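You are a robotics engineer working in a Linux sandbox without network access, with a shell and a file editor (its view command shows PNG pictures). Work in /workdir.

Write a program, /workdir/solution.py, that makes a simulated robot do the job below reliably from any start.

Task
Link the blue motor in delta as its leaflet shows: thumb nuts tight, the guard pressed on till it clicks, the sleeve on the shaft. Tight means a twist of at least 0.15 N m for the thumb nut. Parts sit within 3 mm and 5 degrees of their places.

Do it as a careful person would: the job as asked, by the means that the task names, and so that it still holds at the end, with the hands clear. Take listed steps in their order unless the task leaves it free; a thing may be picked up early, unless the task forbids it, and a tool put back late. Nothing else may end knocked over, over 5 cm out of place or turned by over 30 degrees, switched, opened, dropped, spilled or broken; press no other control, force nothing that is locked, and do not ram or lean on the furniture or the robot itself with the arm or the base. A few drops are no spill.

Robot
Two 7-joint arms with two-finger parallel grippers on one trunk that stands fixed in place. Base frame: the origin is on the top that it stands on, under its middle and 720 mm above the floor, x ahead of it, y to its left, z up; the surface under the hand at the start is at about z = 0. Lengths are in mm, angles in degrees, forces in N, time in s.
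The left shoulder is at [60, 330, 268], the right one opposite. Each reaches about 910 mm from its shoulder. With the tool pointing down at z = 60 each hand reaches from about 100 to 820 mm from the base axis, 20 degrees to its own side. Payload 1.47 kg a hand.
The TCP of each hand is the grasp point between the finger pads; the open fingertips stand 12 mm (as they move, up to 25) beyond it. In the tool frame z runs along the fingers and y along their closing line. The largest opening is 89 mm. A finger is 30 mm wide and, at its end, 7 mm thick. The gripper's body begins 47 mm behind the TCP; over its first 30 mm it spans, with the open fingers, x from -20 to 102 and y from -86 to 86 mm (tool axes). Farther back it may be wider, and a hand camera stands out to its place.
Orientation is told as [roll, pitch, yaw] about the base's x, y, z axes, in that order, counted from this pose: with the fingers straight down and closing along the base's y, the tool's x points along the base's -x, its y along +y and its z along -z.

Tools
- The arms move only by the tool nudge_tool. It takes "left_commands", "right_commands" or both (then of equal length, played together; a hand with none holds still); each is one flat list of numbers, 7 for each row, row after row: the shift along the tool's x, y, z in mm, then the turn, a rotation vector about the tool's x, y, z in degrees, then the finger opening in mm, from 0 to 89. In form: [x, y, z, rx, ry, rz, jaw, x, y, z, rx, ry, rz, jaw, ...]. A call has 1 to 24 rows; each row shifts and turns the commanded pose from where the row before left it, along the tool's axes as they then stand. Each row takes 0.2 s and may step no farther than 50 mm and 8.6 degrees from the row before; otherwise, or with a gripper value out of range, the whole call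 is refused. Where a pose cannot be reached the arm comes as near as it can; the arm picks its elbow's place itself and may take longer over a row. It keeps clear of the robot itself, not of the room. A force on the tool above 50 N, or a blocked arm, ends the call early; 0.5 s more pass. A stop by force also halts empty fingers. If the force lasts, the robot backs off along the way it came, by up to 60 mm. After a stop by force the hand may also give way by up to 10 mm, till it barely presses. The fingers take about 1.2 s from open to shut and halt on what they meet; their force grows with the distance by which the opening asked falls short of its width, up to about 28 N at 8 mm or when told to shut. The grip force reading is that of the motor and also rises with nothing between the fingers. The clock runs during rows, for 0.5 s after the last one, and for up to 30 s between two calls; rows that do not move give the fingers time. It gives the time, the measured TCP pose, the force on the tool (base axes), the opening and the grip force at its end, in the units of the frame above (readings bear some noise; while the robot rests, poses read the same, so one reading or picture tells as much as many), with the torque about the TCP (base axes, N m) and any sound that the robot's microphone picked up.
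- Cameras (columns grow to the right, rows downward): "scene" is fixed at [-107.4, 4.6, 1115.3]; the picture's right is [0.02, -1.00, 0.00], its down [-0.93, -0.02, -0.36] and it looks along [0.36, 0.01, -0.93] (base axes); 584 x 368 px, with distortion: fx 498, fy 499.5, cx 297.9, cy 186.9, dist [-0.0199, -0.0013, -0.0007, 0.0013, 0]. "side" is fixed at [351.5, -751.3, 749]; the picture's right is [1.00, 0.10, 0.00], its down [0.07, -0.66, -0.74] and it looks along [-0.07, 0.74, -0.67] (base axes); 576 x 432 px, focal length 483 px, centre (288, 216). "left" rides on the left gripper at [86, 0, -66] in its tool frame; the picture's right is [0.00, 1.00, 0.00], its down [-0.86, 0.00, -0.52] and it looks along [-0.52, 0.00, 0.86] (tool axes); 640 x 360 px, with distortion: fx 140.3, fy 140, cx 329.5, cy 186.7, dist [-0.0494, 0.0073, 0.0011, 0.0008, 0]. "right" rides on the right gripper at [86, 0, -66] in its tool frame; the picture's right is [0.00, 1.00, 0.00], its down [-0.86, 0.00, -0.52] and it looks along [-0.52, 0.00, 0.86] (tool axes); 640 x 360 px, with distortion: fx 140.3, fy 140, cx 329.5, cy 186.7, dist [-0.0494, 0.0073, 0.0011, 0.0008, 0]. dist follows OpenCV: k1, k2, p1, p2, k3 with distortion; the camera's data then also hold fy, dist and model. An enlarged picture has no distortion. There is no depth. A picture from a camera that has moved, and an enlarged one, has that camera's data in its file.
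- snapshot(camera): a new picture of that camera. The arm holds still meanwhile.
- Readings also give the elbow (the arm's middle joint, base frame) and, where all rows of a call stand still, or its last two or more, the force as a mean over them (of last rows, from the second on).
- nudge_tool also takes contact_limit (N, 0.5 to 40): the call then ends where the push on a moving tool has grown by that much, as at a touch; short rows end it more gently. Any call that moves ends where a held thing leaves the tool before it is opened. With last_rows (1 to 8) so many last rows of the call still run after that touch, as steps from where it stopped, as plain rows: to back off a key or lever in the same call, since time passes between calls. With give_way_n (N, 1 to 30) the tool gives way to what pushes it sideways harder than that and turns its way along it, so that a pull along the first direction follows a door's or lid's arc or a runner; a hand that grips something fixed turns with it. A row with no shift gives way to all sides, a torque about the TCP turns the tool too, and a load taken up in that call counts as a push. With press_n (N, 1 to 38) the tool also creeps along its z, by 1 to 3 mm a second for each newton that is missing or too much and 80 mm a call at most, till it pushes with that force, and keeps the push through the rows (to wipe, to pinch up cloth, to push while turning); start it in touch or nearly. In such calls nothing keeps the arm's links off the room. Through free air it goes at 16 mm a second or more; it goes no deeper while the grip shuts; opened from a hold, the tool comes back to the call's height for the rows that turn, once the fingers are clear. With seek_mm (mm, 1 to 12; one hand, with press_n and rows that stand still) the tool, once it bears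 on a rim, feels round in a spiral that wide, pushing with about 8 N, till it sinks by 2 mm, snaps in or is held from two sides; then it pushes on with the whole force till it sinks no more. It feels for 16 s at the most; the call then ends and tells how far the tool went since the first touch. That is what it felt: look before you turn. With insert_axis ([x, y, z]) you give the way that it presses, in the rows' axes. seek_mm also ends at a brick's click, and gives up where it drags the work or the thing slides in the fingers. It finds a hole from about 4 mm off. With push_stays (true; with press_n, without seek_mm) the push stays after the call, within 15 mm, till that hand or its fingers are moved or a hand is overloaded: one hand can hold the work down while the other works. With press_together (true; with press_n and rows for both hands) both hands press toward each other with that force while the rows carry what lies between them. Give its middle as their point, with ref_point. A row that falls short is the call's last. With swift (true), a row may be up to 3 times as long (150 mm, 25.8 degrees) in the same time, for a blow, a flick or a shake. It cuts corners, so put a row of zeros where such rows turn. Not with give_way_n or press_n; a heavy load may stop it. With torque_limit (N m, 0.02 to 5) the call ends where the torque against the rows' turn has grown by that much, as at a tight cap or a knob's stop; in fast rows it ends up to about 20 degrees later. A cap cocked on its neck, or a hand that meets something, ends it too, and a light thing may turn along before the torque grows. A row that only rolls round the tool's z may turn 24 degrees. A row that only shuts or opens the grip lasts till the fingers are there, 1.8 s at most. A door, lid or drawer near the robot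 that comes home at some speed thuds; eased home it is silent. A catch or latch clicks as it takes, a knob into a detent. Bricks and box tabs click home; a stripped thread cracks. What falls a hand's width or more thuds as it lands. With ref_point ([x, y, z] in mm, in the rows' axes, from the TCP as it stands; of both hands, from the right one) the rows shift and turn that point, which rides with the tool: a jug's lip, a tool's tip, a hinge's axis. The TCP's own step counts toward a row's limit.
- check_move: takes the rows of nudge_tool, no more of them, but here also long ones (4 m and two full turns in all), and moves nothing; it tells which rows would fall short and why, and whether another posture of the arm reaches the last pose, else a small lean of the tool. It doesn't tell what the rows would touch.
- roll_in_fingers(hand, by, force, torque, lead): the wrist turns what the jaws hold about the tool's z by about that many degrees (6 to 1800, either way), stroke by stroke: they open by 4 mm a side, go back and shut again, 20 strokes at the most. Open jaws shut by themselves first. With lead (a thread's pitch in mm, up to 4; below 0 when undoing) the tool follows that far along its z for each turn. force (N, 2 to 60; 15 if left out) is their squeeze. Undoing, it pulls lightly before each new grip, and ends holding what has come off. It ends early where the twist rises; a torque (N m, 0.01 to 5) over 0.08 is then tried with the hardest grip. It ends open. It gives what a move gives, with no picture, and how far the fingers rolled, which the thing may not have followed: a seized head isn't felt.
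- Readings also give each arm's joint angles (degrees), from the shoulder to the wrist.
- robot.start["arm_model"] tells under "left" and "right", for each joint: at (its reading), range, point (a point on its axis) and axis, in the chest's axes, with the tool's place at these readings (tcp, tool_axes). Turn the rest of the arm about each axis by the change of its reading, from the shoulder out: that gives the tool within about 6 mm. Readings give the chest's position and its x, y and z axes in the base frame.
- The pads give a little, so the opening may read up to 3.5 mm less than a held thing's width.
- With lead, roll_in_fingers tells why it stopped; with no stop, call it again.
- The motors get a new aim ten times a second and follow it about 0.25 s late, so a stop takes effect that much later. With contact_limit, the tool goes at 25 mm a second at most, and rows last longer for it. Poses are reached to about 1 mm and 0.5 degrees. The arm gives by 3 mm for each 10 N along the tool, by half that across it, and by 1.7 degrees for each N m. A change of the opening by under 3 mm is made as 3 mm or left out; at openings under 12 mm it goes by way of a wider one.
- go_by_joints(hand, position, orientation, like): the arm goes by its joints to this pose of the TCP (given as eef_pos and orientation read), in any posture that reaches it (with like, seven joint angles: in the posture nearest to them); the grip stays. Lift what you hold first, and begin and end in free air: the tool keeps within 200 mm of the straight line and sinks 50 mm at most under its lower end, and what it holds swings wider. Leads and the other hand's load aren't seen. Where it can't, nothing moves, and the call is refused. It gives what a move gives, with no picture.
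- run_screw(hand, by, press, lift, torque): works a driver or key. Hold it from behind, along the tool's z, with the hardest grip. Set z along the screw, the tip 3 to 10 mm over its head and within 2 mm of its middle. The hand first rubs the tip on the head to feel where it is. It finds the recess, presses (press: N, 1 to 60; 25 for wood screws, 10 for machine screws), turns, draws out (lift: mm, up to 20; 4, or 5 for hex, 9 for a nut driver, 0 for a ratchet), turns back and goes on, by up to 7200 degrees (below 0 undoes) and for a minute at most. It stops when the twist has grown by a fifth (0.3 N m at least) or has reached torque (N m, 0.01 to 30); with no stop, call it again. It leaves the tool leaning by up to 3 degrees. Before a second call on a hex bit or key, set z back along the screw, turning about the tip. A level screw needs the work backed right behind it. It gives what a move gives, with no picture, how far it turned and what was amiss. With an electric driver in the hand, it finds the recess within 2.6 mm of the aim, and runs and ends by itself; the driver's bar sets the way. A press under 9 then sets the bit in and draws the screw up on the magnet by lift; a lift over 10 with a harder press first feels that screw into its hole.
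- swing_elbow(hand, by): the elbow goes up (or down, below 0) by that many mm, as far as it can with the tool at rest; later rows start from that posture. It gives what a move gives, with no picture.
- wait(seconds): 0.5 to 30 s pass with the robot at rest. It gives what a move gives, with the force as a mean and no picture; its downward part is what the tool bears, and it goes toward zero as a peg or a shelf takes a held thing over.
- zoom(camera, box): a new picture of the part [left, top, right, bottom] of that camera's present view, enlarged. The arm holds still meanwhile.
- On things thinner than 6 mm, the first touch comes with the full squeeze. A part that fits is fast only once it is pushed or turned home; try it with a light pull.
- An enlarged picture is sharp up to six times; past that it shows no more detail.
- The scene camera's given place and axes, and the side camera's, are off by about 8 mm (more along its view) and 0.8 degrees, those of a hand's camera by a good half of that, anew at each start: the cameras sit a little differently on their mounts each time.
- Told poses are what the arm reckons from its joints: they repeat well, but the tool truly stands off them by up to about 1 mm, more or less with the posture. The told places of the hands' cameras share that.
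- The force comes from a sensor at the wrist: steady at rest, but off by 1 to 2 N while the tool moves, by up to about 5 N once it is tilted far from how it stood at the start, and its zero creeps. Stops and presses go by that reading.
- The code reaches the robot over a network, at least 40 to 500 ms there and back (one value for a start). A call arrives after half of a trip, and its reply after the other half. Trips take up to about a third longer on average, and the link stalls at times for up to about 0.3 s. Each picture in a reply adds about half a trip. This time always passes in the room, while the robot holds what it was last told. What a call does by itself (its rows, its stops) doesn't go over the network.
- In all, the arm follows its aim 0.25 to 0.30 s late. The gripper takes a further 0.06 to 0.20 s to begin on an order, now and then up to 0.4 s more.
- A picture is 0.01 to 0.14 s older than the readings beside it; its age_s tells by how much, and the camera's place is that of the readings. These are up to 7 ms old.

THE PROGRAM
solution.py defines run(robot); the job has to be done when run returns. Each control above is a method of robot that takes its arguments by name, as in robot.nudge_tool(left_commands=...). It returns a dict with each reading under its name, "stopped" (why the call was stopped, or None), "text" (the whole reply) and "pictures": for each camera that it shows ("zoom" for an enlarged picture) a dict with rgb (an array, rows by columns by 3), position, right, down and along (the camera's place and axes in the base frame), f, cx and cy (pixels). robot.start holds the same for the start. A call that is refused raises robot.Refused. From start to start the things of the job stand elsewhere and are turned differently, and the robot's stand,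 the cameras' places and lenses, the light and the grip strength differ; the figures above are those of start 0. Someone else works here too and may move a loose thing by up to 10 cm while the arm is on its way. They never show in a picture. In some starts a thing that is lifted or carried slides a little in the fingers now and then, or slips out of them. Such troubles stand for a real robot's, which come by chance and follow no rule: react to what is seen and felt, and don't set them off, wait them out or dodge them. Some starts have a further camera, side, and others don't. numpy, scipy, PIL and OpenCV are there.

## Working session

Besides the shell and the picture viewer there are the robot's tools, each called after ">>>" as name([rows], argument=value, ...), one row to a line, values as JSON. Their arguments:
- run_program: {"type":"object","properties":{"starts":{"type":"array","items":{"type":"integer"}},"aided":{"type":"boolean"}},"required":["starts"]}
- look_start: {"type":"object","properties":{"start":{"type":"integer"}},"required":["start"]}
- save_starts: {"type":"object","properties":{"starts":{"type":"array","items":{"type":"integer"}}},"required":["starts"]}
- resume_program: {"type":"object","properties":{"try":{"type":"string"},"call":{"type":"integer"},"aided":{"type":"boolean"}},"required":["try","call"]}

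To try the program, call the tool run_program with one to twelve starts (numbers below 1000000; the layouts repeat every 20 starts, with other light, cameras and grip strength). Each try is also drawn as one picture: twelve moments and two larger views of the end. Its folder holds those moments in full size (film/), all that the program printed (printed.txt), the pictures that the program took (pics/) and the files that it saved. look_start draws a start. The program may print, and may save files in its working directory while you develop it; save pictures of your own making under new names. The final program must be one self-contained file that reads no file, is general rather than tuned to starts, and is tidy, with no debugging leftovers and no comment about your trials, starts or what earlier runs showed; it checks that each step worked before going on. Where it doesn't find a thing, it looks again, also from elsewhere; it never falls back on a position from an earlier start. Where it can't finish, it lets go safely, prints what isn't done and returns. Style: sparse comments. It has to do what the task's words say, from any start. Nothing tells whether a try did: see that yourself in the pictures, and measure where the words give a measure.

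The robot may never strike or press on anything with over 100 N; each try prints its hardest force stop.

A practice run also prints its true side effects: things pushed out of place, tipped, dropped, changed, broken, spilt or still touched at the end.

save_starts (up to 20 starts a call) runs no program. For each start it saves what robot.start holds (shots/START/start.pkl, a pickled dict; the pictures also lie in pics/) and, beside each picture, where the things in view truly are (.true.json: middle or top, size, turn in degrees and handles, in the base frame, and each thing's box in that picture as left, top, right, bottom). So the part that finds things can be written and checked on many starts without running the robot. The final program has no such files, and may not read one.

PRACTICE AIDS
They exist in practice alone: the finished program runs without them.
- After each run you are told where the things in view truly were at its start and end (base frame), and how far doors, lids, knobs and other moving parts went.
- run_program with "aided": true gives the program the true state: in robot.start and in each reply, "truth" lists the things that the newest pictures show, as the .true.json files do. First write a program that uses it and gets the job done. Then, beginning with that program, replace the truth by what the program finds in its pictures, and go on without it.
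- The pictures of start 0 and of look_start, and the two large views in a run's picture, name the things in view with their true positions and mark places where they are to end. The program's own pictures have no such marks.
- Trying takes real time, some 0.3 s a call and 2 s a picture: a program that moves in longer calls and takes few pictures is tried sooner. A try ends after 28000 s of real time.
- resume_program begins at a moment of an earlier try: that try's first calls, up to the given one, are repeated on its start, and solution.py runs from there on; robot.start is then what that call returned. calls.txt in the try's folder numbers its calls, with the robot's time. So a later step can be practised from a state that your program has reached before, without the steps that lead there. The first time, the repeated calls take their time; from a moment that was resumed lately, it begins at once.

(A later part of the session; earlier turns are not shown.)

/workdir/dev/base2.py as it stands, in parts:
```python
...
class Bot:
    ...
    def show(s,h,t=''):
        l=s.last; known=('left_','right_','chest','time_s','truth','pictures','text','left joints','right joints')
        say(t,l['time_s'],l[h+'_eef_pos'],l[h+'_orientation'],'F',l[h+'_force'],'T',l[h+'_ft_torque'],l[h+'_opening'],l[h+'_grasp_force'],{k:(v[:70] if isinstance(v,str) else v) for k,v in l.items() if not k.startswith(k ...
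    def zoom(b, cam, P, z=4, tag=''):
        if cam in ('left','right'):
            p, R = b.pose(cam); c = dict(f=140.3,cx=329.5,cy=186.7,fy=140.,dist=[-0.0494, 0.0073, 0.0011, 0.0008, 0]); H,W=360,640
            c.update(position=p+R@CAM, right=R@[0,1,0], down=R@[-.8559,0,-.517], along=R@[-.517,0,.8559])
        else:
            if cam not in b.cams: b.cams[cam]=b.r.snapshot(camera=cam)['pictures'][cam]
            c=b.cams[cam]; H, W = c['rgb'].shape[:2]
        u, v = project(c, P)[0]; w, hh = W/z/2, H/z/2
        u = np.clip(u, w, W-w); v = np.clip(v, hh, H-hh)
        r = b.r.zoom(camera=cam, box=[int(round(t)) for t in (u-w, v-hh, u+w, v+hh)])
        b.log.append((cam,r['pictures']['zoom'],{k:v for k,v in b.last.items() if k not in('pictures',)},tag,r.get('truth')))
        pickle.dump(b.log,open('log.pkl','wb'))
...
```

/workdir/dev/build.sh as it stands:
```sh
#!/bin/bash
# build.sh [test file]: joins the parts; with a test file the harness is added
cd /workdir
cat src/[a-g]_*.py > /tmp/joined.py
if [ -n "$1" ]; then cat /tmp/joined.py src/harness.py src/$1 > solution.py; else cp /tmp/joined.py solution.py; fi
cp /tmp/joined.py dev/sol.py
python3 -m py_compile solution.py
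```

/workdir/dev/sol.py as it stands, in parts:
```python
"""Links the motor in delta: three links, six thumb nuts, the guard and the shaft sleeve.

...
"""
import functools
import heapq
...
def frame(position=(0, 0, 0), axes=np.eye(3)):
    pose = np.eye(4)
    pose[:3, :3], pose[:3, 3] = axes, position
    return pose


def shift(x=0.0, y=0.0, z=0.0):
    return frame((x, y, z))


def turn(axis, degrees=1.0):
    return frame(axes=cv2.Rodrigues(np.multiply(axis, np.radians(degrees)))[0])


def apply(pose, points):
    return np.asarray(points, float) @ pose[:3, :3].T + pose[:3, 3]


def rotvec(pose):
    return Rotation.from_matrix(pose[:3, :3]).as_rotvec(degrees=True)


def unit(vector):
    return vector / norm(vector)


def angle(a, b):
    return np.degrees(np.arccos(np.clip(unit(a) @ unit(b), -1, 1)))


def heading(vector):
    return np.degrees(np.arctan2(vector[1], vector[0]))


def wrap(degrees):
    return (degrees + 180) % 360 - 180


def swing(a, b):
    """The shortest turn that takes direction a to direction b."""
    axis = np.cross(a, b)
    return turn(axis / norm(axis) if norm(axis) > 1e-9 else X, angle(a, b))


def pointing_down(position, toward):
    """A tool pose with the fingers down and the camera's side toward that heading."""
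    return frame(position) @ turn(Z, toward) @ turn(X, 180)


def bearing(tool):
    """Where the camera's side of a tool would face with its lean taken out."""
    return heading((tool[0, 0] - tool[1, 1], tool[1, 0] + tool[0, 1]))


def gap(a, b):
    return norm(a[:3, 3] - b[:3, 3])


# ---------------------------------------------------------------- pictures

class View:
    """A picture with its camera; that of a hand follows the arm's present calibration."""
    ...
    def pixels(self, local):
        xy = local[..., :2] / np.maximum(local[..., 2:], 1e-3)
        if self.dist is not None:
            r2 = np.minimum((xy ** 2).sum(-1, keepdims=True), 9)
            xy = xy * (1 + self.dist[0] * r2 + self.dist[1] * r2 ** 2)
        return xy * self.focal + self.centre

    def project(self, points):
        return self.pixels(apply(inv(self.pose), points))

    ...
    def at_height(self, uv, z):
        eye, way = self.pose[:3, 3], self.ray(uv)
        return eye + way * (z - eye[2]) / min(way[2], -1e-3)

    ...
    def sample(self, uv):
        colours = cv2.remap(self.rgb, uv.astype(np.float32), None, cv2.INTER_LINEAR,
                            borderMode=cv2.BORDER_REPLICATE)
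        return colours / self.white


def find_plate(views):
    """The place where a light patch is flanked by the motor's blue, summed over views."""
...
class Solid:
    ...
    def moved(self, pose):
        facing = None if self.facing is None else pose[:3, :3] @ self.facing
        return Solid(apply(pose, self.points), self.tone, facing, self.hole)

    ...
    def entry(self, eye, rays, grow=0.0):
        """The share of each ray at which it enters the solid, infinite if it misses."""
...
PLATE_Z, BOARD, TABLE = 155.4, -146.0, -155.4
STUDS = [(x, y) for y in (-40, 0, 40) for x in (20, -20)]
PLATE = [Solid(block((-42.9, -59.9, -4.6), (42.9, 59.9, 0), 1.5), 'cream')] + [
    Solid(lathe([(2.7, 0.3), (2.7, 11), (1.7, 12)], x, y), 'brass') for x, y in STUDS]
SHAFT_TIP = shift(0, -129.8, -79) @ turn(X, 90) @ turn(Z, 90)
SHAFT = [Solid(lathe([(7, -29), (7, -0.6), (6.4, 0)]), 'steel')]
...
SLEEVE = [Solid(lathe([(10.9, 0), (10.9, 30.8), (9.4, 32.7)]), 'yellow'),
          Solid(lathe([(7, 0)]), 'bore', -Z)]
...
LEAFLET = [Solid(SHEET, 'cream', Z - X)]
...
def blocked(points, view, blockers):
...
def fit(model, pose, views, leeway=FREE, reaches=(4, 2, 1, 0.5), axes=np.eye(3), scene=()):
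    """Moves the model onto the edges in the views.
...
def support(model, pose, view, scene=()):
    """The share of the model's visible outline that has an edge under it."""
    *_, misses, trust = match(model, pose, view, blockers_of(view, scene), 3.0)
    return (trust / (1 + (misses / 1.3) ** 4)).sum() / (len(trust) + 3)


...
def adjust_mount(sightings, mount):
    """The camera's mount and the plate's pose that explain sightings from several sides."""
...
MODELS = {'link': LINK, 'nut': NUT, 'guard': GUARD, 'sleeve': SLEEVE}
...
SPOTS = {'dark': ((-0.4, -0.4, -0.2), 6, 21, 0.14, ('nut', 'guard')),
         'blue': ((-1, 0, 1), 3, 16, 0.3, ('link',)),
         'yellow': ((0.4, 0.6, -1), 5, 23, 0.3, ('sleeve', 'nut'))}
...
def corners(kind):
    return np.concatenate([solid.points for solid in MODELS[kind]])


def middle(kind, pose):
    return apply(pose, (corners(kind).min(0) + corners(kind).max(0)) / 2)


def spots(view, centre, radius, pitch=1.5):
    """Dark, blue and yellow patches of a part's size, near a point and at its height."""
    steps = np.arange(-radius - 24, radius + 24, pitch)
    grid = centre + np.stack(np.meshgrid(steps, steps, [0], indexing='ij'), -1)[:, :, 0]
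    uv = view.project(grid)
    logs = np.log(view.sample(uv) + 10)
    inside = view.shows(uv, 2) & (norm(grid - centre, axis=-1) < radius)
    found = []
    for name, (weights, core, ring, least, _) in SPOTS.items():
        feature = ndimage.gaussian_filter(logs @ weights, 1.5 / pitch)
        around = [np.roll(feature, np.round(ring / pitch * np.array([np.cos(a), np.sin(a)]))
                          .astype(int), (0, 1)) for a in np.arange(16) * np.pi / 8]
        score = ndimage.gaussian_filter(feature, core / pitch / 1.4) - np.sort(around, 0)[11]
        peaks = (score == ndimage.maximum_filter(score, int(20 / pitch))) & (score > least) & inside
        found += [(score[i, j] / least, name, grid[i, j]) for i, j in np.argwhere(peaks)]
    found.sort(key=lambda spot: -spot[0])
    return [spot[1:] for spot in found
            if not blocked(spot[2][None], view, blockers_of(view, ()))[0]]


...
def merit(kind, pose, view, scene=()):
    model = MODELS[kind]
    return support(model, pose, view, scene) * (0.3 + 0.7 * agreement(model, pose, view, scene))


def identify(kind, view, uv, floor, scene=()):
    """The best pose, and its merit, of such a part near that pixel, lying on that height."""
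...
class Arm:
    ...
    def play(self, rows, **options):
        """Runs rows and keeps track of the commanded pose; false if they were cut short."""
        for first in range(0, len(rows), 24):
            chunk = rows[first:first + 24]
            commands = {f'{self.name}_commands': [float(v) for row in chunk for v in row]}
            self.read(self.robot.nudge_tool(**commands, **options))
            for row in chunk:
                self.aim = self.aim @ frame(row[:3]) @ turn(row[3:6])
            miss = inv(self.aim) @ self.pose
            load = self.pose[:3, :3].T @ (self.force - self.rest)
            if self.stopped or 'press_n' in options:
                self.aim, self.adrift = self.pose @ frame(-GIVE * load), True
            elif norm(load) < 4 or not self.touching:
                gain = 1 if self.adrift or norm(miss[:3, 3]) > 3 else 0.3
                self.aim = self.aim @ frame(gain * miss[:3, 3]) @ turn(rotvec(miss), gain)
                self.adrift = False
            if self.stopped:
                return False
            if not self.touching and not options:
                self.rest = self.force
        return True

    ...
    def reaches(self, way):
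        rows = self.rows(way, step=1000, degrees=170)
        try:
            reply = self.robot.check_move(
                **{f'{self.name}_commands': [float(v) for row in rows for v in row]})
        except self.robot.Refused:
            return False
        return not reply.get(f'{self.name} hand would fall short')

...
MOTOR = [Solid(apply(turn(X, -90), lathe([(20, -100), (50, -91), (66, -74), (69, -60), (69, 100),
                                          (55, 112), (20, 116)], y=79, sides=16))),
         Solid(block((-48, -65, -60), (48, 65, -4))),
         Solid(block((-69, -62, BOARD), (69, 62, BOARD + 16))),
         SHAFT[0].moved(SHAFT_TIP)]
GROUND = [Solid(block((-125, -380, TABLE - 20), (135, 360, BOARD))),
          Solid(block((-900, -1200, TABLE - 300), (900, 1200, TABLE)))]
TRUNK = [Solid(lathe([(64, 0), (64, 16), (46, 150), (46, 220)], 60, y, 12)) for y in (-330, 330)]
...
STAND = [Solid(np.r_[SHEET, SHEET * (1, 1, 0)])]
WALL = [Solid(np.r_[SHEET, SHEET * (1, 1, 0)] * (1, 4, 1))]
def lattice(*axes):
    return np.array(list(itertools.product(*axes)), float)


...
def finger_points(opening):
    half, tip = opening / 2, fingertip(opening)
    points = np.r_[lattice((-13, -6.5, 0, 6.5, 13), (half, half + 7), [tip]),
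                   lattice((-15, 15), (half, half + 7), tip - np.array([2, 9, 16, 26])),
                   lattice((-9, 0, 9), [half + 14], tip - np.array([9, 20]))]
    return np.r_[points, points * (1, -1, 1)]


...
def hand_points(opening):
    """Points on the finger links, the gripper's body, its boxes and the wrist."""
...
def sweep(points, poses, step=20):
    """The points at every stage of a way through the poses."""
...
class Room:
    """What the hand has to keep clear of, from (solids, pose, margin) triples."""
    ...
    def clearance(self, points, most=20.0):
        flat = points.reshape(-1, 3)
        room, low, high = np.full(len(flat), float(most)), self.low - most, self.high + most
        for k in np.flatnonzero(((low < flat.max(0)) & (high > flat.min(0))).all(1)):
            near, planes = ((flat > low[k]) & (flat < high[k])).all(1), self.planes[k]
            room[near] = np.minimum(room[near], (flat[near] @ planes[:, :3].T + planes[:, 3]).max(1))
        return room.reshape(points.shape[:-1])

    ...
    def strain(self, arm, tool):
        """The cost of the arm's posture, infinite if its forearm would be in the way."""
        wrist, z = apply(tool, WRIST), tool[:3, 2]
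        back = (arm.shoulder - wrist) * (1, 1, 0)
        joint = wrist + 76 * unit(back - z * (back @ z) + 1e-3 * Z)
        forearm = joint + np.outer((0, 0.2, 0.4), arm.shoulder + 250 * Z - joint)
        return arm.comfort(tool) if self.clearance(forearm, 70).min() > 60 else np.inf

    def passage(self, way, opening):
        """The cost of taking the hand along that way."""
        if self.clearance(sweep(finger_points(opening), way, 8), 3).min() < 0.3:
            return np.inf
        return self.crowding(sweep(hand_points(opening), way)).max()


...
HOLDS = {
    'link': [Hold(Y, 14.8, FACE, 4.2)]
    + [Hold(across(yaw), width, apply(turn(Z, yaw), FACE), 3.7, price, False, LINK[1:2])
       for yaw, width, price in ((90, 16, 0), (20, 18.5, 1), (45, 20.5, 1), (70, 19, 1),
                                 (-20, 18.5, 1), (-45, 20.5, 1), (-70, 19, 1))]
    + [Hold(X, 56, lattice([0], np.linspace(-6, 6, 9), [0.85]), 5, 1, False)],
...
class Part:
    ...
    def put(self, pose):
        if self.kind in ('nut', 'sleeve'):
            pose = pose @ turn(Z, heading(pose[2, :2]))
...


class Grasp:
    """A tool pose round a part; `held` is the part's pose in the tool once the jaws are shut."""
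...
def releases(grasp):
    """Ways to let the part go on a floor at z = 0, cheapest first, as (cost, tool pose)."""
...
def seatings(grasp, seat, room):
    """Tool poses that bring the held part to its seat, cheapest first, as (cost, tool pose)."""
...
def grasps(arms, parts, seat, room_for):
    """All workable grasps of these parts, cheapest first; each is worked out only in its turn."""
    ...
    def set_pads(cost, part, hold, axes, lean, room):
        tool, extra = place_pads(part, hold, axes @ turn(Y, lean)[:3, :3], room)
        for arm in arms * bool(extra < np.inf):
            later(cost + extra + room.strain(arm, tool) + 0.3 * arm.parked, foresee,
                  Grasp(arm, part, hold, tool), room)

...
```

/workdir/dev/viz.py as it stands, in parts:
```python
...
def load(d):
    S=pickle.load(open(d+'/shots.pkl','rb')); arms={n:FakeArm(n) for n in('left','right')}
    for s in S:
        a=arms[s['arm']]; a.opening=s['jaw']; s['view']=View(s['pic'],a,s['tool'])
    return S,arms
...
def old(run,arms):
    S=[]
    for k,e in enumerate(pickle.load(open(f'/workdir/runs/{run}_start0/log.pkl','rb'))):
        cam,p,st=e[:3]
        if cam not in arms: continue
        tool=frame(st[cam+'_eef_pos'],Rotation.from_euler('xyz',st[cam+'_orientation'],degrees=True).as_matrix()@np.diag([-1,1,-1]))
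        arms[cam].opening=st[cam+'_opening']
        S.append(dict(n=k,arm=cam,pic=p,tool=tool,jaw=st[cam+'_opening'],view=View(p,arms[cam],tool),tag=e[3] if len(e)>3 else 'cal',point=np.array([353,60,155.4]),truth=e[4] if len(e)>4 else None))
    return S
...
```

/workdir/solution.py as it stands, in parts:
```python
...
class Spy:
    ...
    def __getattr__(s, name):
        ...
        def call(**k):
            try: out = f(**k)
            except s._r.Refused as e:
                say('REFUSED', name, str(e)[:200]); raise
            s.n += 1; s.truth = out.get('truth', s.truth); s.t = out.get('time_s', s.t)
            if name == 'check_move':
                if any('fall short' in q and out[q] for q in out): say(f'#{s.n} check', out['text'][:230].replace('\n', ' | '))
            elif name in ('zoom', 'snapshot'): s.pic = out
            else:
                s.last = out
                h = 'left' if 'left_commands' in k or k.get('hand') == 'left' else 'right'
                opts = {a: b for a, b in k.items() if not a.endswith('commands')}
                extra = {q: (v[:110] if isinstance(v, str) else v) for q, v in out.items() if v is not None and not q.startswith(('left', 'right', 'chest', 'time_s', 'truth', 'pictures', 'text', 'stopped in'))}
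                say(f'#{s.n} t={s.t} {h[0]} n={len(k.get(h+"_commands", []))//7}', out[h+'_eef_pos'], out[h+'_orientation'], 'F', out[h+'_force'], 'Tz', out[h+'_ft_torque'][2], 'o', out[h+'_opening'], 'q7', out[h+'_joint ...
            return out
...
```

```bash
cd /workdir && cat > src/d_arm.py <<'E'
# ---------------------------------------------------------------- arms

MOUNT = frame((86, 0, -66.7), np.c_[Y, [-0.856, 0, -0.517], [-0.517, 0, 0.856]])
WRIST = (0, 0, -247)
GIVE = np.array([0.15, 0.15, 0.3])
TRAVEL_Z = 280


class Arm:
    """One arm; `pose` is where its tool reads to be, `aim` where it is commanded."""

    def __init__(self, robot, name):
        self.robot, self.name = robot, name
        self.side = 1 if name == 'left' else -1
        self.shoulder = np.array([60, 330 * self.side, 268.0])
        self.mount, self.white = MOUNT, np.ones(3, np.float32)
        self.lens = View(robot.start['pictures'][name])
        self.read(robot.start)
        self.aim, self.jaw, self.rest = self.pose, self.opening, self.force
        self.adrift = self.touching = self.parked = False
        self.grasp = None

    def read(self, reply):
        def reading(key):
            return np.array(reply[f'{self.name}_{key}'], float)
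        axes = Rotation.from_euler('xyz', reading('orientation'), degrees=True).as_matrix()
        self.pose = frame(reading('eef_pos'), axes @ np.diag([-1, 1, -1]))
        self.force, self.twist = reading('force'), reading('ft_torque')[2]
        self.opening, self.wound = float(reading('opening')), self.side * reading('joint angles')[6]
        self.stopped, self.heard = reply.get('stopped'), str(reply.get('heard') or '')

    def commands(self, rows):
        return {f'{self.name}_commands': [float(value) for row in rows for value in row]}

    def rows(self, way, step=48, degrees=8.4):
        rows, pose = [], self.aim
        for goal in way:
            change = inv(pose) @ goal
            count = int(max(norm(change[:3, 3]) / step, norm(rotvec(change)) / degrees) + 0.999)
            stride, spin = (goal - pose)[:3, 3] / max(count, 1), rotvec(change) / max(count, 1)
            for _ in range(count):
                rows.append([*(pose[:3, :3].T @ stride), *spin, self.jaw])
                pose = frame(stride) @ pose @ turn(spin)
        return rows or [[0] * 6 + [self.jaw]]

    def play(self, rows, **options):
        """Runs rows and keeps track of the commanded pose; false if they were cut short."""
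        for first in range(0, len(rows), 24):
            chunk = rows[first:first + 24]
            self.read(self.robot.nudge_tool(**self.commands(chunk), **options))
            for row in chunk:
                self.aim = self.aim @ frame(row[:3]) @ turn(row[3:6])
            miss = inv(self.aim) @ self.pose
            load = self.pose[:3, :3].T @ (self.force - self.rest)
            if self.stopped or 'press_n' in options:
                self.aim, self.adrift = self.pose @ frame(-GIVE * load), True
            elif norm(load) < 4 or not self.touching:
                gain = 1 if self.adrift or norm(miss[:3, 3]) > 3 else 0.3
                self.aim = self.aim @ frame(gain * miss[:3, 3]) @ turn(rotvec(miss), gain)
                self.adrift = False
            if self.stopped:
                return False
            if not self.touching:
                self.rest = self.force
        return True

    def move(self, *way, step=48, **options):
        return self.play(self.rows(way, step), **options)

    def touch(self, goal, limit=6, step=3):
        """Goes slowly and stops at a touch; true if it got there."""
        self.touching = True
        return self.move(goal, step=step, contact_limit=limit)

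    def press(self, way, force, seconds=1, **options):
        self.touching = True
        axis = [float(value) for value in self.pose[:3, :3].T @ way]
        self.play([[0] * 6 + [self.jaw]] * (5 * seconds), press_n=force, insert_axis=axis, **options)

    def ease(self):
        """Takes the push off without moving what is touched."""
        if gap(self.aim, self.pose) > 1.2:
            self.move(self.pose, step=4)

    def leave(self, *way):
        done = self.move(*way, step=20)
        self.touching, self.rest = False, self.force
        return done

    def grip(self, jaw):
        self.jaw = jaw
        return self.play([[0] * 6 + [jaw]])

    def roll(self, degrees, rate=24, sink=0.0, **options):
        count = max(1, int(abs(degrees) / rate + 0.99))
        return self.play([[0, 0, sink / count, 0, 0, degrees / count, self.jaw]] * count, **options)

    def holds(self, width):
        return width - 5 < self.opening < width + 4

    def reaches(self, way):
        try:
            reply = self.robot.check_move(**self.commands(self.rows(way, 1000, 170)))
        except self.robot.Refused:
            return False
        return not reply.get(f'{self.name} hand would fall short')

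    def winding(self, pose):
        """The camera's bearing from the way out of the shoulder; the wrist ends near 180."""
        return wrap(bearing(pose) - heading(pose[:3, 3] - self.shoulder))

    def comfort(self, pose):
        """A rough cost of going to that pose, infinite where it is out of reach."""
        stretch = norm(apply(pose, WRIST) - self.shoulder)
        if not 185 < stretch < 730:
            return np.inf
        away = norm(rotvec(inv(self.pose) @ pose)) + gap(self.pose, pose) / 4
        return (max(0, 300 - stretch) + max(0, stretch - 600)) / 150 + stretch / 3000 \
            + (self.winding(pose) / 170) ** 4 + 0.25 * away / (away + 40) + 0.3 * self.parked

    def crossing(self, goal, height):
        """A way from over the tool to over the goal, round the shoulder, in the wrist's range."""
        wound = self.wound + wrap(self.winding(self.aim) - self.wound)
        unwind = self.winding(goal) - wound
        ends = [np.array([*pose[:2, 3], max(pose[2, 3], height)]) for pose in (self.aim, goal)]
        least = min(280, *(norm((end - self.shoulder)[:2]) for end in ends))
        leans = [rotvec(swing(-Z, pose[:3, 2])) for pose in (self.aim, goal)]
        way = []
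        for t in np.linspace(0, 1, int(max(abs(unwind) / 48, norm(ends[1] - ends[0]) / 140)) + 2):
            out = ends[0] + t * (ends[1] - ends[0]) - self.shoulder
            out[:2] *= max(1, least / norm(out[:2]))
            way.append(frame(self.shoulder + out) @ turn(leans[0] + t * (leans[1] - leans[0]))
                       @ pointing_down((0, 0, 0), heading(out) + wound + t * unwind))
        return way

    def zoom(self, point, span):
        """A picture of about that many mm from top to bottom round the point."""
        local = apply(inv(self.pose @ self.mount), point)
        size = np.array(self.lens.rgb.shape[1::-1])
        half = size / np.clip(size[1] * norm(local) / self.lens.focal[1] / span, 1.5, 6) / 2
        centre = np.clip(self.lens.pixels(local), half, size - half)
        box = [int(round(edge)) for edge in (*(centre - half), *(centre + half))]
        reply = self.robot.zoom(camera=self.name, box=box)
        return View(reply['pictures']['zoom'], self, self.pose)


E
sed -i 's/ + room.strain(arm, tool) + 0.3 \* arm.parked, foresee,/ + room.strain(arm, tool), foresee,/' src/e_room.py
sed -i 's/^STAND = .*/STAND = [Solid(np.r_[SHEET, SHEET * (1, 1, 0)] * (1, 1.05, 1))]/; s/^WALL = .*/WALL = [Solid(STAND[0].points * (1, 4, 1))]/' src/e_room.py
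cat > src/f_bench.py <<'E'
# ---------------------------------------------------------------- moving and looking

class Unfinished(Exception):
    pass


# Looks at the plate that calibrate a hand's camera: bearing, pitch, roll and distance.
CALIBRATION = ((110, 0, 0, 120), (50, 25, 0, 90), (0, -20, 0, 85), (-50, 0, 20, 85),
               (-110, 0, 0, 70))
# Places to look down from, in the motor's frame; the first six cover the board.
LOOKOUTS = [(0, 320), (0, -320), (-135, 90), (135, 90), (-135, -130), (135, -130)] \
    + list(itertools.product((-220, 40, 300), (-560, -330, 330, 560))) + [(-250, 60)]


class Bench:
    """What is known of the things on the bench, and the arms' moves and looks among them."""

    def __init__(self, robot):
        self.robot = robot
        self.arms = [Arm(robot, 'left'), Arm(robot, 'right')]
        self.parts, self.assembly, self.overviews = [], list(PLATE), []
        self.set_motor((300, 0, PLATE_Z))

    def set_motor(self, position):
        self.motor = frame(position)
        self.leaflet = (WALL, self.motor @ shift(172, 0, TABLE), 4)

    def fixtures(self):
        return [(TRUNK, np.eye(4), 3), (MOTOR, self.motor, 0), self.leaflet]

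    def loose(self, but=None):
        return [(part.model, part.pose, 1) for part in self.parts if part is not but]

    def room(self, but=None):
        cradle = 4.2 if but and but.kind == 'sleeve' else 0
        return Room(self.fixtures() + self.loose(but)
                    + [(self.assembly, self.motor, 0), (GROUND, self.motor, cradle)])

    def go(self, arm, goal, then=()):
        """Takes the tool there by the lowest clear way; false if it did not arrive."""
        for other in self.arms:
            if other is not arm and not other.parked:
                self.park(other)
        return self.travel(arm, goal, then)

    def travel(self, arm, goal, then=(), heights=(0, 130, 225, TRAVEL_Z)):
        room, opening = self.room(), round(max(arm.opening, arm.jaw))
        points = np.r_[hand_points(opening), finger_points(opening)]
        if arm.grasp:
            points = np.r_[points, apply(arm.grasp.held, corners(arm.grasp.kind))]
        if gap(arm.aim, goal) < 12 and norm(rotvec(inv(arm.aim) @ goal)) < 10:
            return arm.reaches([goal, *then]) and arm.move(goal)
        for height in heights:
            way = arm.crossing(goal, height)
            if height < TRAVEL_Z and room.clearance(sweep(points, way), 30).min() < 25:
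                continue
            if not arm.reaches([*way, goal, *then]):
                continue
            drops = np.linspace(0, gap(way[-1], goal), 25)
            near = room.clearance(apply(way[-1], points) - drops[:, None, None] * Z).min(1) < 16
            arm.parked = False
            if not near.any():
                return arm.move(*way, goal)
            return arm.move(*way, shift(z=-drops[max(0, near.argmax() - 1)]) @ way[-1]) \
                and arm.move(goal, contact_limit=8)
        return False

    def park(self, arm):
        rest = pointing_down((150, 600 * arm.side, TRAVEL_Z + 10), 20 * arm.side)
        for _ in range(2):
            if self.travel(arm, rest, heights=[TRAVEL_Z]):
                break
            arm.move(frame((*arm.aim[:2, 3], TRAVEL_Z), arm.aim[:3, :3]))
            self.unwind(arm)
        arm.parked = True

    def unwind(self, arm):
        """Goes by the joints to an easy posture beside the arm's own shoulder."""
        pose = pointing_down((330, 400 * arm.side, TRAVEL_Z + 20), 15 * arm.side)
        try:
            arm.read(self.robot.go_by_joints(
                hand=arm.name, position=pose[:3, 3].tolist(),
                orientation=[0, 0, float(wrap(bearing(pose) + 180))],
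                like=[-15 * arm.side, -30, 0, 100, 0, 90, 0]))
        except self.robot.Refused:
            return
        arm.aim, arm.adrift = arm.pose, True

    def nearest_arms(self, point):
        return sorted(self.arms, key=lambda arm: abs(norm((point - arm.shoulder)[:2]) - 380))

    def get_ready(self):
        """Finds the motor, calibrates both cameras on its plate and surveys the board."""
        place = find_plate([View(picture) for picture in self.robot.start['pictures'].values()])
        for arm in self.arms:
            arm.move(frame((*arm.aim[:2, 3], TRAVEL_Z + 10), arm.aim[:3, :3]))
        for arm, lookout in zip(self.arms, LOOKOUTS):
            for attempt in range(4):
                if place is not None and self.calibrate(arm, place):
                    break
                place = self.seek_motor(attempt)
            else:
                raise Unfinished('the motor was not found')
            place = self.motor[:3, 3]
            self.look_from(lookout, [arm])

    def seek_motor(self, attempt):
        arm = self.arms[attempt % 2]
        self.set_motor((350, 0, PLATE_Z))
        self.go(arm, pointing_down((250, (100 + 60 * attempt) * arm.side, 300), 90 * arm.side))
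        views = [View(self.robot.snapshot(camera=arm.name)['pictures'][arm.name])]
        self.park(arm)
        return find_plate(views + [View(self.robot.snapshot(camera='scene')['pictures']['scene'])])

    def calibrate(self, arm, place):
        if not self.overviews:
            self.set_motor(place)
        views, out = [], heading(place - arm.shoulder)
        for yaw, pitch, roll, distance in CALIBRATION[::arm.side]:
            if self.go(arm, pointing_down(place, out - yaw) @ turn(Y, pitch) @ turn(X, roll)
                       @ shift(-25, 0, -distance)):
                views.append(arm.zoom(place, 1.1 * (distance + 90)))
        plate, sightings = frame(place), []
        for radius in (30, 8):
            found = [(view, *track(PLATE, plate, view, radius)) for view in views]
            sightings = [(view, pose) for view, pose, share in found if share > 0.6]
            if len(sightings) < 2:
                return False
            arm.mount, plate, _ = adjust_mount(sightings, arm.mount)
        if len(sightings) < 3:
            return False
        self.motor = plate
        face = apply(plate, [lattice((-8, 0, 8), range(-50, 51, 5), [0])])
        cream = np.median([view.sample(view.project(face)) for view, _ in sightings], (0, 1, 2))
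        tint = arm.white * cream / (1, 0.9, 0.76)
        arm.white = np.float32(tint / tint.mean())
        return True

    def find_leaflet(self):
        scene, found = [(MOTOR, self.motor)], []
        for y in range(-200, 201, 25):
            pose = fit(LEAFLET, self.motor @ shift(172, y, TABLE), self.overviews,
                       (30, 30, 0, 0, 0, 8), (20, 14, 10, 6, 4, 2, 2), scene=scene)
            found.append((np.mean([support(LEAFLET, pose, view, scene)
                                   for view in self.overviews]), pose))
        share, pose = max(found, key=lambda pair: pair[0])
        if share > 0.35:
            self.leaflet = (STAND, pose, 4)

    def look_from(self, lookout, arms=None):
        point = apply(self.motor, (*lookout, BOARD + 10))
        for arm in arms or self.nearest_arms(point):
            arm.jaw = 89
            tool = point * (1, 1, 0) + (0, -86 * arm.side, TRAVEL_Z + 5)
            if self.go(arm, pointing_down(tool, 90 * arm.side)):
                centre = point - 60 * arm.side * Y
                view = arm.zoom(centre, 440)
                if len(self.overviews) < 2:
                    self.overviews.append(view)
                    self.find_leaflet()
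                self.notice(view, centre, 300)
                return

    def search(self, wanted, lookouts):
        """Looks from place to place till the wanted numbers of parts are known."""
        for lookout in [*lookouts, None]:
            if all(sum(part.kind == kind and part.failures < 4 for part in self.parts) >= count
                   for kind, count in wanted.items()):
                return True
            if lookout is not None:
                self.look_from(lookout)
        return False

    def notice(self, view, centre, radius):
        """Takes a closer look at each unexplained spot of the view and notes what it is."""
        for name, point in spots(view, centre, radius)[:25]:
            under = view.at_height(view.project(point), point[2] - 12)
            known = [(solids, pose) for solids, pose, _ in self.loose()]
            known.append((self.assembly[len(PLATE):], self.motor))
            fixed = [(solids, pose) for solids, pose, _ in self.fixtures()]
            if blocked(point[None], view, fixed)[0] or blocked(under[None], view, known)[0]:
                continue
            close = view.arm.zoom(point, 150)
            found = [(kind, *self.examine(kind, close, point)) for kind in SPOTS[name][-1]]
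            kind, pose, worth = max(found, key=lambda entry: entry[2])
            if worth > 0.48 and all(norm(middle(kind, pose) - part.centre) > 14
                                    for part in self.parts):
                self.parts.append(Part(kind, pose))

    def floors(self, point):
        """The heights on which a part near that point may lie."""
        local = apply(inv(self.motor), point)
        inside = -GROUND[0].distance(local * (1, 1, 0) + (0, 0, BOARD - 15))
        edge = min(local[0] + 125, 135 - local[0], local[1] + 380, 360 - local[1])
        if local[2] > -30:
            heights = [0, 11]
        else:
            heights = [BOARD] * bool(edge > -30) + [TABLE] * bool(edge < 30)
        return self.motor[2, 3] + np.array(heights)

    def examine(self, kind, view, point, guess=None):
        """The pose and merit of such a part near that point, set down on what bears it."""
        scene, floors = [(MOTOR, self.motor), (self.assembly, self.motor)], self.floors(point)
        found = [identify(kind, view, view.project(point), floor, scene) for floor in floors]
        if guess is not None:
            pose, _ = track(MODELS[kind], guess, view, 10, scene=scene)
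            found.append((pose, merit(kind, pose, view, scene) - 0.05))
        pose, worth = max(found, key=lambda pair: pair[1])
        gaps = floors - apply(pose, corners(kind))[:, 2].min()
        rise, ray = gaps[np.abs(gaps).argmin()], middle(kind, pose) - view.pose[:3, 3]
        if abs(rise) < (4.7 if point[2] < 100 else 0):
            pose = frame(ray * rise / ray[2]) @ pose
        return pose, worth

    def recheck(self, arm, part):
        """Measures the part from close by; if it has gone, looks round and returns false."""
        heart = apply(part.pose, part.model[0].points.mean(0))
        view = arm.zoom(part.centre, 210 if part.kind == 'guard' else 90)
        pose, worth = self.examine(part.kind, view, heart, part.pose)
        if worth > 0.5:
            part.put(pose)
            return True
        self.parts.remove(part)
        self.go(arm, shift(z=max(0, 200 - arm.aim[2, 3])) @ arm.aim)
        self.notice(arm.zoom(part.centre, 330), part.centre, 170)
        for other in self.parts:
            other.failures += (part.failures + 1) * (norm(other.centre - part.centre) < 14)
        return False

    def sight_motor(self, arm):
        """Measures the plate anew, which has some play; false if it does not show."""
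        scene = [(arm.grasp.part.model, arm.pose @ arm.grasp.held)] if arm.grasp else []
        view = arm.zoom(self.motor[:3, 3], 165)
        for radius in (5, 25):
            pose, share = track(self.assembly, self.motor, view, radius, (9, 9, 2, 0, 0, 4),
                                scene=scene)
            if share > 0.55:
                self.motor = pose
                return True
        return False

    def look_at_plate(self, arms):
        for arm in arms:
            place = apply(self.motor, (0, 0, 95))
            for yaw in (0, 60, -60):
                tool = pointing_down(place, heading(place - arm.shoulder) + yaw) @ shift(-30)
                if self.go(arm, tool) and self.sight_motor(arm):
                    return arm
        raise Unfinished('the terminal plate does not show')

    def sight_held(self, arm):
        """Measures how the part lies in the fingers; false if they no longer hold it."""
        grasp = arm.grasp
        if arm.opening < 9:
            return False
        view = arm.zoom(middle(grasp.kind, arm.pose @ grasp.held),
                        210 if grasp.kind == 'guard' else 75)
        model, axes = grasp.part.model, arm.pose[:3, :3]
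        grip = apply(grasp.held, grasp.hold.patch.mean(0))
        leeway = (6, 0.3, 6, 1, 10, 8 if grasp.kind == 'guard' or not grasp.hold.seats else 1)
        guesses = [grasp.held] + [frame(grip) @ turn(Y, pitch) @ frame(-grip) @ grasp.held
                                  for pitch in (-12, 12, -28, 28)] + [grasp.found]
        best = 0.5
        for guess in guesses:
            pose, share = track(model, arm.pose @ guess, view, 9, leeway, axes)
            if share > best:
                best, grasp.held = share + 0.03, inv(arm.pose) @ pose
            if best > 0.83:
                break
        return True


E
sed -i '/inside = -GROUND\[0\]/d' src/f_bench.py
cat > src/g_job.py <<'E'
# ---------------------------------------------------------------- the job

STEPS = [(f'link {number + 1}', 'link', shift(0, y, 0)) for number, y in enumerate((-40, 0, 40))] \
    + [(f'thumb nut {number + 1}', 'nut', shift(x, y, 1.6)) for number, (x, y) in enumerate(STUDS)] \
    + [('guard', 'guard', shift(z=-5.8)), ('shaft sleeve', 'sleeve', SHAFT_TIP @ shift(z=-28.3))]
# How far from its seat a part is lined up, and how far from it it goes by a push alone.
OFFER = {'link': 19, 'nut': 17, 'guard': 42, 'sleeve': 38}
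PUSHED = {'link': 0, 'nut': 5.4, 'guard': 0, 'sleeve': 0}
STROKE = 144
TIGHT = 0.25


class Job(Bench):
    def __init__(self, robot):
        super().__init__(robot)
        self.steps = list(STEPS)

    def work(self):
        self.get_ready()
        self.search(collections.Counter(kind for _, kind, _ in STEPS), LOOKOUTS[2:6])
        while self.steps:
            name, kind, seat = self.steps[0]
            if not any(self.attempt(kind, seat) for _ in range(14)):
                raise Unfinished(f'the {name} could not be fitted')
            self.assembly += [solid.moved(seat) for solid in MODELS[kind]]
            self.steps.pop(0)

    def attempt(self, kind, seat):
        """One go at fetching such a part and fitting it, or at laying it out better."""
        if not self.search({kind: 1}, LOOKOUTS):
            raise Unfinished(f'no further {kind} was found')
        parts = sorted((part for part in self.parts if part.kind == kind and part.failures < 4),
                       key=lambda part: (part.failures, part.tilt > 5))
        parts = [part for part in parts if part.centre[2] > 150] or parts
        if kind == 'guard' and parts[0].centre[2] < 150:
            self.look_at_plate(self.nearest_arms(parts[0].centre))
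        arm = self.fetch(parts, seat)
        if arm is None:
            return False
        for tries in range(3):
            tool = self.line_up(arm, seat)
            if tool is None:
                break
            if self.insert(arm, tool, seat, tries):
                return self.finish_part(arm, seat)
        if arm.opening < 9:
            self.look_for_dropped(arm)
        else:
            self.put_down(arm, seat)
        return False

    def fetch(self, parts, seat):
        """Takes up the handiest of the parts; returns the arm that holds it, or None."""
        seen = None
        for rounds in range(4):
            plans = grasps(self.arms, parts, self.motor @ seat, self.room)
            for _, grasp in itertools.islice(plans, 40):
                arm = grasp.arm
                before, arm.jaw = arm.aim, grasp.hold.opening
                if self.go(arm, grasp.hover, [grasp.tool]):
                    break
            else:
                for part in parts:
                    part.failures += 1
                return None
            if seen is arm and (gap(before, arm.aim) < 15 or rounds == 3):
                return arm if self.pick(grasp) else None
            if not self.recheck(arm, grasp.part):
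                return None
            seen, parts = arm, [grasp.part]
        return None

    def pick(self, grasp):
        arm, part = grasp.arm, grasp.part
        near = frame(14 * unit((grasp.hover - grasp.tool)[:3, 3])) @ grasp.tool
        if arm.touch(near, step=10) and (arm.touch(grasp.tool) or gap(arm.pose, grasp.tool) < 2):
            arm.ease()
            taken = Grasp(arm, part, grasp.hold, arm.pose)
            arm.grip(0)
            if arm.holds(grasp.hold.width):
                self.parts.remove(part)
                arm.grasp = taken
                arm.leave(shift(z=5) @ arm.aim, grasp.hover)
                if self.sight_held(arm):
                    return True
                self.look_for_dropped(arm)
                return False
            arm.grip(grasp.hold.opening)
        arm.leave(grasp.hover)
        part.failures += 1
        return False

    def look_for_dropped(self, arm):
        arm.grasp, arm.jaw = None, 60
        place = arm.pose[:3, 3] * (1, 1, 0) + 20 * Z
        arm.leave(shift(z=max(20, 230 - arm.aim[2, 3])) @ arm.aim)
        self.notice(arm.zoom(place, 400), place, 220)
        if norm((place - self.motor[:3, 3])[:2]) < 200:
            self.look_over_plate(arm)

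    def look_over_plate(self, arm):
        arm = self.look_at_plate([arm] + self.arms)
        top = apply(self.motor, (0, 0, 12))
        self.notice(arm.zoom(top, 200), top, 75)

    def put_down(self, arm, seat):
        """Lays the held part on a free spot, turned so that it is easier to fit from there."""
        grasp, room = arm.grasp, self.room()
        ways = releases(grasp)[:2] or [(0, frame(-grasp.part.pose[:3, 3] * (1, 1, 0)) @ grasp.tool)]
        options = []
        for spot, (cost, low), yaw in itertools.product(self.free_spots(arm), ways,
                                                        range(0, 360, 45)):
            over = middle(grasp.kind, low @ grasp.held) * (1, 1, 0)
            tool = frame(spot) @ turn(Z, yaw) @ frame(-over) @ low
            way = [shift(z=1) @ tool, frame(60 * unit(Z - tool[:3, 2])) @ tool]
            cost += room.strain(arm, tool) + room.passage(way, grasp.hold.opening)
            if cost < np.inf:
                options.append((cost, tool, way[1], Part(grasp.kind, resting(
                    grasp.kind, tool @ grasp.held, spot[2]))))
        options = sorted(options, key=lambda option: option[0])[:12]
        options.sort(key=lambda option: option[0] + next(
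            grasps(self.arms, [option[3]], self.motor @ seat, self.room), [20])[0])
        for _, tool, hover, part in options:
            if self.go(arm, hover, [tool]):
                arm.touch(shift(z=10) @ tool, step=10)
                arm.touch(shift(z=-0.5) @ tool, 4, 2)
                arm.ease()
                arm.grip(grasp.hold.opening)
                arm.grasp = None
                arm.leave(hover)
                self.parts.append(part)
                return
            if arm.opening < 9:
                return self.look_for_dropped(arm)
        raise Unfinished(f'there is no place to put the {grasp.kind} down')

    def free_spots(self, arm):
        """A few roomy places within easy reach, on the board or the bench beside it."""
        points = lattice(range(160, 561, 25), range(-480, 481, 25), [25])
        spare = Room(self.fixtures() + self.loose()).clearance(points, 120)
        reach = norm((points - arm.shoulder)[:, :2], axis=1)
        worth = np.minimum(spare, 100 + spare / 6) - np.maximum(0, np.abs(reach - 420) - 100) / 2 \
            - norm(points - arm.pose[:3, 3], axis=1) / 25
        found = []
        for point in points[np.argsort(-worth)]:
            floors = self.floors(point)
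            if len(floors) == 1 and all(norm((point - other)[:2]) > 120 for other in found):
                found.append(np.array([*point[:2], floors[0]]))
                if len(found) == 3:
                    break
        return found

    def line_up(self, arm, seat):
        """Holds the part before its seat, by sight; returns the tool pose that seats it."""
        kind, tool = arm.grasp.kind, None
        for _ in range(4):
            before, place = tool, self.motor @ seat
            for _, tool in seatings(arm.grasp, place @ shift(z=PUSHED[kind]), self.room()):
                offer = frame((OFFER[kind] - PUSHED[kind]) * place[:3, 2]) @ tool
                if self.go(arm, offer, [tool]):
                    break
                if arm.opening < 9:
                    return None
            else:
                return None
            if before is not None and gap(before, tool) < 2:
                return tool
            if not self.sight_held(arm):
                return None
            if kind == 'sleeve':
                self.sight_shaft(arm)
            elif kind != 'guard':
                self.sight_motor(arm)
        return None

    def sight_shaft(self, arm):
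        tip = self.motor @ SHAFT_TIP
        view = arm.zoom(tip[:3, 3], 90)
        pose, share = track(SHAFT, tip, view, 4, (3, 0, 0, 0, 0, 0),
                            scene=[(SLEEVE, arm.pose @ arm.grasp.held)])
        if share > 0.5 and gap(pose, tip) < 5:
            self.motor = frame((pose - tip)[:3, 3]) @ self.motor

    def insert(self, arm, tool, seat, tries):
        """Pushes the lined-up part home, feeling for the way in if it catches."""
        kind, out, offer = arm.grasp.kind, (self.motor @ seat)[:3, 2], arm.aim

        def short():
            return (arm.pose - tool)[:3, 3] @ out

        arm.touch(frame(-2 * out) @ tool, 5, 2.5)
        if kind == 'guard':
            home = short() < 9 and self.snap_on(arm, -out, tries)
        else:
            if short() > {'link': 3, 'nut': 2.6, 'sleeve': 22}[kind] and arm.opening > 9:
                arm.press(-out, 8, seek_mm=4)
            for force in (12, 22, 34) if kind == 'sleeve' and short() < 24 else ():
                arm.press(-out, force, 3)
                if short() < 1.5:
                    break
            aside = norm((arm.pose - tool)[:3, 3] - short() * out)
            home = -3.5 < short() < 2.6 and aside < 5
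        if home and arm.opening > 9:
            return True
        arm.leave(frame(max(0, (offer - arm.pose)[:3, 3] @ out) * out) @ arm.pose, offer)
        return False

    def snap_on(self, arm, way, tries):
        for seek in ({}, {'seek_mm': 3})[bool(tries):]:
            arm.press(way, 38, 3, **seek)
            if any(sound in arm.heard for sound in ('snap', 'click')):
                return True
        return False

    def finish_part(self, arm, seat):
        """Lets go of the seated part, tightens it if it is a nut, and checks how it sits."""
        grasp, place = arm.grasp, self.motor @ seat
        centred = norm(grasp.held[:2, 3]) < 2 and angle(grasp.held[:3, 2], -Z) < 3
        turned = self.stroke(arm, 0) if grasp.kind == 'nut' and centred else 0
        arm.ease()
        arm.grip(round(grasp.hold.width + 6.5))
        arm.grasp, done = None, True
        if grasp.kind == 'nut':
            done = self.tighten(arm, place, turned)
        arm.leave(shift(z=25) @ arm.aim)
        arm.jaw = 45
        arm.move(shift(z=25) @ arm.aim)
        scene = [(self.assembly, self.motor)] * (grasp.kind != 'guard')
        view = arm.zoom(middle(grasp.kind, place), 210 if grasp.kind == 'guard' else 90)
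        pose, share = track(grasp.part.model, place, view, 6, scene=scene)
        astray = gap(pose, place) > 3.5 or angle(pose[:3, 2], place[:3, 2]) > 8
        if share > 0.7 and (astray or not done):
            self.parts.append(Part(grasp.kind, pose))
            return False
        if not done:
            self.look_over_plate(arm)
        return done

    def stroke(self, arm, turned):
        """Turns the gripped nut as far as the wrist goes or till it bites; returns how far."""
        before, degrees = arm.wound, max(24, arm.wound + STROKE)
        sink = degrees / 360 + (0.8 if turned < 400 else 0)
        arm.roll(degrees, 24 if turned < 1650 else 12, sink, torque_limit=0.15)
        return before - arm.wound

    def tighten(self, arm, place, turned):
        """Screws the nut on that stud down, regripping, till the twist is high enough."""
        def on_axis(height):
            return pointing_down(apply(place, (0, 0, height)), bearing(arm.aim))

        if angle(arm.aim[:3, 2], -Z) > 5 or gap(arm.aim, on_axis(40)) > 6:
            arm.leave(frame(35 * unit(Z - arm.aim[:3, 2])) @ arm.aim)
            if not (self.go(arm, on_axis(70)) and arm.touch(on_axis(40))):
                return False
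        for _ in range(16):
            arm.move(on_axis(40))
            arm.roll(arm.wound - STROKE)
            arm.move(on_axis(40))
            idle = arm.twist
            arm.grip(0)
            if not arm.holds(20.5):
                break
            turned += self.stroke(arm, turned)
            peak = abs(arm.twist - idle)
            for _ in range(8 if arm.stopped or peak > 0.08 else 0):
                if peak > TIGHT or arm.wound < -STROKE - 18:
                    break
                arm.roll(6)
                peak = max(peak, abs(arm.twist - idle))
            arm.grip(27)
            if peak > TIGHT or peak > 0.2 and turned > 2300:
                return True
        arm.grip(27)
        return False

    def stand_clear(self):
        for arm in self.arms:
            if arm.grasp and arm.opening > 9:
                self.put_down(arm, np.eye(4))
        for arm in sorted(self.arms, key=lambda arm: arm.parked):
            if not arm.parked:
                self.park(arm)


def run(robot):
    job = Job(robot)
    for task in (job.work, job.stand_clear):
        try:
            task()
        except (Unfinished, robot.Refused) as reason:
            print(f'Stopped: {reason}')
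    if job.steps:
        print('Not done: ' + ', '.join(name for name, _, _ in job.steps))
    else:
        print('Done: the motor is linked in delta, with guard and sleeve on.')
E
python3 - <<'E'
s=open('/workdir/src/a_geom.py').read()
s=s.replace('import functools','import collections\nimport functools')
open('/workdir/src/a_geom.py','w').write(s)
s=open('/workdir/src/c_fit.py').read()
s=s.replace('''def spots(view''','''def resting(kind, pose, floor):
    """The pose in which a part let go like that comes to lie."""
    up = pose[2, :3]
    ups = [Z * 1.2, -Z] + ([Y, -Y] if kind == 'link' else [unit(up * (1, 1, 0) + 1e-6 * X)])
    level = swing(pose[:3, :3] @ max(ups, key=lambda way: way @ up), Z) @ frame(axes=pose[:3, :3])
    over = (middle(kind, pose) - middle(kind, level)) * (1, 1, 0)
    return frame(over + (floor - apply(level, corners(kind))[:, 2].min()) * Z) @ level


def spots(view''')
open('/workdir/src/c_fit.py','w').write(s)
E
cat > src/harness.py <<'E'


# ======================= development harness =======================
import pickle, time, traceback, zlib
LOGF = open('log.txt', 'w')
np.set_printoptions(precision=2, suppress=True, linewidth=200)
T0 = time.time()
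def say(*a): print(*a, file=LOGF, flush=True)
SHOTS = []
class Spy:
    def __init__(s, r): s._r = r; s.start = r.start; s.Refused = r.Refused; s.n = 0; s.truth = r.start.get('truth'); s.t = r.start.get('time_s'); s.last = r.start
    def __getattr__(s, name):
        f = getattr(s._r, name)
        def call(**k):
            try: out = f(**k)
            except s._r.Refused as e:
                say('REFUSED', name, str(e)[:200]); raise
            s.n += 1; s.truth = out.get('truth', s.truth); s.t = out.get('time_s', s.t)
            if name == 'check_move':
                if any('fall short' in q and out[q] for q in out): say(f'  #{s.n} check', out['text'][:260].replace('\n', ' | '))
            elif name in ('zoom', 'snapshot'): s.pic = out
            else:
                s.last = out
                h = 'left' if 'left_commands' in k or k.get('hand') == 'left' else 'right'
                opts = {a: b for a, b in k.items() if not a.endswith('commands') and a != 'insert_axis'}
                extra = {q: (v[:110] if isinstance(v, str) else v) for q, v in out.items() if v is not None and not q.startswith(('left', 'right', 'chest', 'time_s', 'truth', 'pictures', 'text', 'stopped in'))}
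                say(f'  #{s.n} t={s.t} {h[0]} n={len(k.get(h+"_commands", []))//7}', out[h+'_eef_pos'], out[h+'_orientation'], 'F', out[h+'_force'], 'Tz', out[h+'_ft_torque'][2], 'o', out[h+'_opening'], 'q7', out[h+'_joint angles'][6], opts or '', extra or '')
            return out
        return call
_zoom = Arm.zoom
TAG = []
JOB = []
def _spy_zoom(self, point, span):
    v = _zoom(self, point, span); p = dict(self.robot.pic['pictures']['zoom'])
    p['jpg'] = cv2.imencode('.jpg', np.asarray(p.pop('rgb'))[..., ::-1], [cv2.IMWRITE_JPEG_QUALITY, 97, cv2.IMWRITE_JPEG_SAMPLING_FACTOR, cv2.IMWRITE_JPEG_SAMPLING_FACTOR_444])[1]
    SHOTS.append(dict(n=self.robot.n, arm=self.name, pic=p, tool=v.tool, mount=self.mount, white=self.white, jaw=self.opening, point=np.array(point), span=span, truth=self.robot.truth, tag=TAG[-1] if TAG else '', motor=JOB[0].motor, done=len(STEPS) - len(JOB[0].steps), held=(self.grasp.kind, self.grasp.held) if self.grasp else None, fits=[]))
    v.shot = SHOTS[-1]
    return v
Arm.zoom = _spy_zoom
def dump(): pickle.dump(SHOTS, open('shots.pkl', 'wb'))
def P(p): return f'{p[:3,3].round(1)} z{p[:3,2].round(2)} x{heading(p[:3,0]):.1f}'
def spy(cls, name, before=None, after=None):
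    f = getattr(cls, name)
    def g(self, *a, **k):
        TAG.append(name)
        if before: say(name, before(self, *a, **k))
        try: r = f(self, *a, **k)
        finally: TAG.pop()
        if after: say(name, '->', after(self, r, *a, **k))
        return r
    setattr(cls, name, g)
LAST = [0]
_track = track
def track(model, pose, view, *a, **k):
    r = _track(model, pose, view, *a, **k); LAST[0] = round(float(r[1]), 2)
    if hasattr(view, 'shot'): view.shot['fits'].append((next((n for n, m in [*MODELS.items(), ('shaft', SHAFT)] if m is model), 'assembly'), *r))
    return r
def _examined(s, r, kind, view, point, guess=None):
    view.shot['fits'].append((kind, *r))
    return f'#{view.shot["n"]} {kind} {middle(kind, r[0]).round(1)} tilt {angle(r[0][:3,2], Z):.0f} x{heading(r[0][:3,0]):.0f} merit {r[1]:.2f}'
spy(Bench, 'calibrate', None, lambda s, r, arm, place: f'{r} {arm.name} {P(s.motor)} mount {(arm.mount-MOUNT)[:3,3]} white {arm.white}')
spy(Bench, 'find_leaflet', None, lambda s, r: f'{P(s.leaflet[1])} {s.leaflet[0] is STAND}')
spy(Bench, 'look_from', lambda s, l, arms=None: l, lambda s, r, *a: ' '.join(f'{p.kind}{p.centre.round().astype(int).tolist()}' for p in s.parts))
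spy(Bench, 'examine', None, _examined)
spy(Bench, 'notice')
spy(Bench, 'unwind', lambda s, a: 'WARN')
spy(Bench, 'recheck', None, lambda s, r, *a: r or 'WARN gone')
spy(Bench, 'sight_motor', None, lambda s, r, arm: f'#{s.robot.n} {r or "WARN"} {P(s.motor)} {LAST[0]}')
spy(Bench, 'sight_held', lambda s, arm: P(arm.grasp.held), lambda s, r, arm: f'#{s.robot.n} {r or "WARN lost"} {P(arm.grasp.held)} {LAST[0]}')
spy(Job, 'sight_shaft', None, lambda s, r, arm: f'#{s.robot.n} {P(s.motor)} {LAST[0]}')
spy(Job, 'attempt', lambda s, kind, seat: f'======== {s.steps[0][0]} t={s.robot.t} real={time.time()-T0:.0f} cpu={time.process_time():.0f}', lambda s, r, *a: r)
spy(Job, 'pick', lambda s, g: f'{g.arm.name} {g.kind} hold {HOLDS[g.kind].index(g.hold)} {P(g.tool)}', lambda s, r, g: r or 'WARN')
spy(Job, 'put_down', lambda s, *a: '', lambda s, r, *a: P(s.parts[-1].pose))
spy(Job, 'look_for_dropped', lambda s, *a: 'WARN')
spy(Job, 'line_up', None, lambda s, r, *a: r is not None and P(r))
spy(Job, 'insert', None, lambda s, r, arm, tool, seat, tries: f'{r or "WARN"} off {(arm.pose-tool)[:3,3]} load {arm.force-arm.rest}')
spy(Job, 'finish_part', None, lambda s, r, arm, seat: f'{r or "WARN"} ' + ' '.join(f'{P(inv(s.motor @ seat) @ f[1])} {f[2]:.2f}' for f in SHOTS[-1]['fits'][-1:]))
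spy(Job, 'tighten', None, lambda s, r, *a: r or 'WARN')
_init = Job.__init__
def _spy_init(self, robot): JOB[:] = [self]; _init(self, robot)
Job.__init__ = _spy_init
_run = run
def run(robot):
    try: _run(Spy(robot))
    except Exception: say(traceback.format_exc()); raise
    finally:
        say(f'END real={time.time()-T0:.0f} cpu={time.process_time():.0f}'); dump()
E
cat > src/t_quick.py <<'E'
def _no_tighten(self, arm, place, turned): return True
def _no_stroke(self, arm, turned): return 0
Job.tighten = _no_tighten; Job.stroke = _no_stroke
del STEPS[9]
E
echo > src/t_full.py; dev/build.sh t_quick.py; python3 -m pyflakes dev/sol.py; wc dev/sol.py
```

```text
 1515  8444 69623 dev/sol.py
python3.13: No module named pyflakes
```

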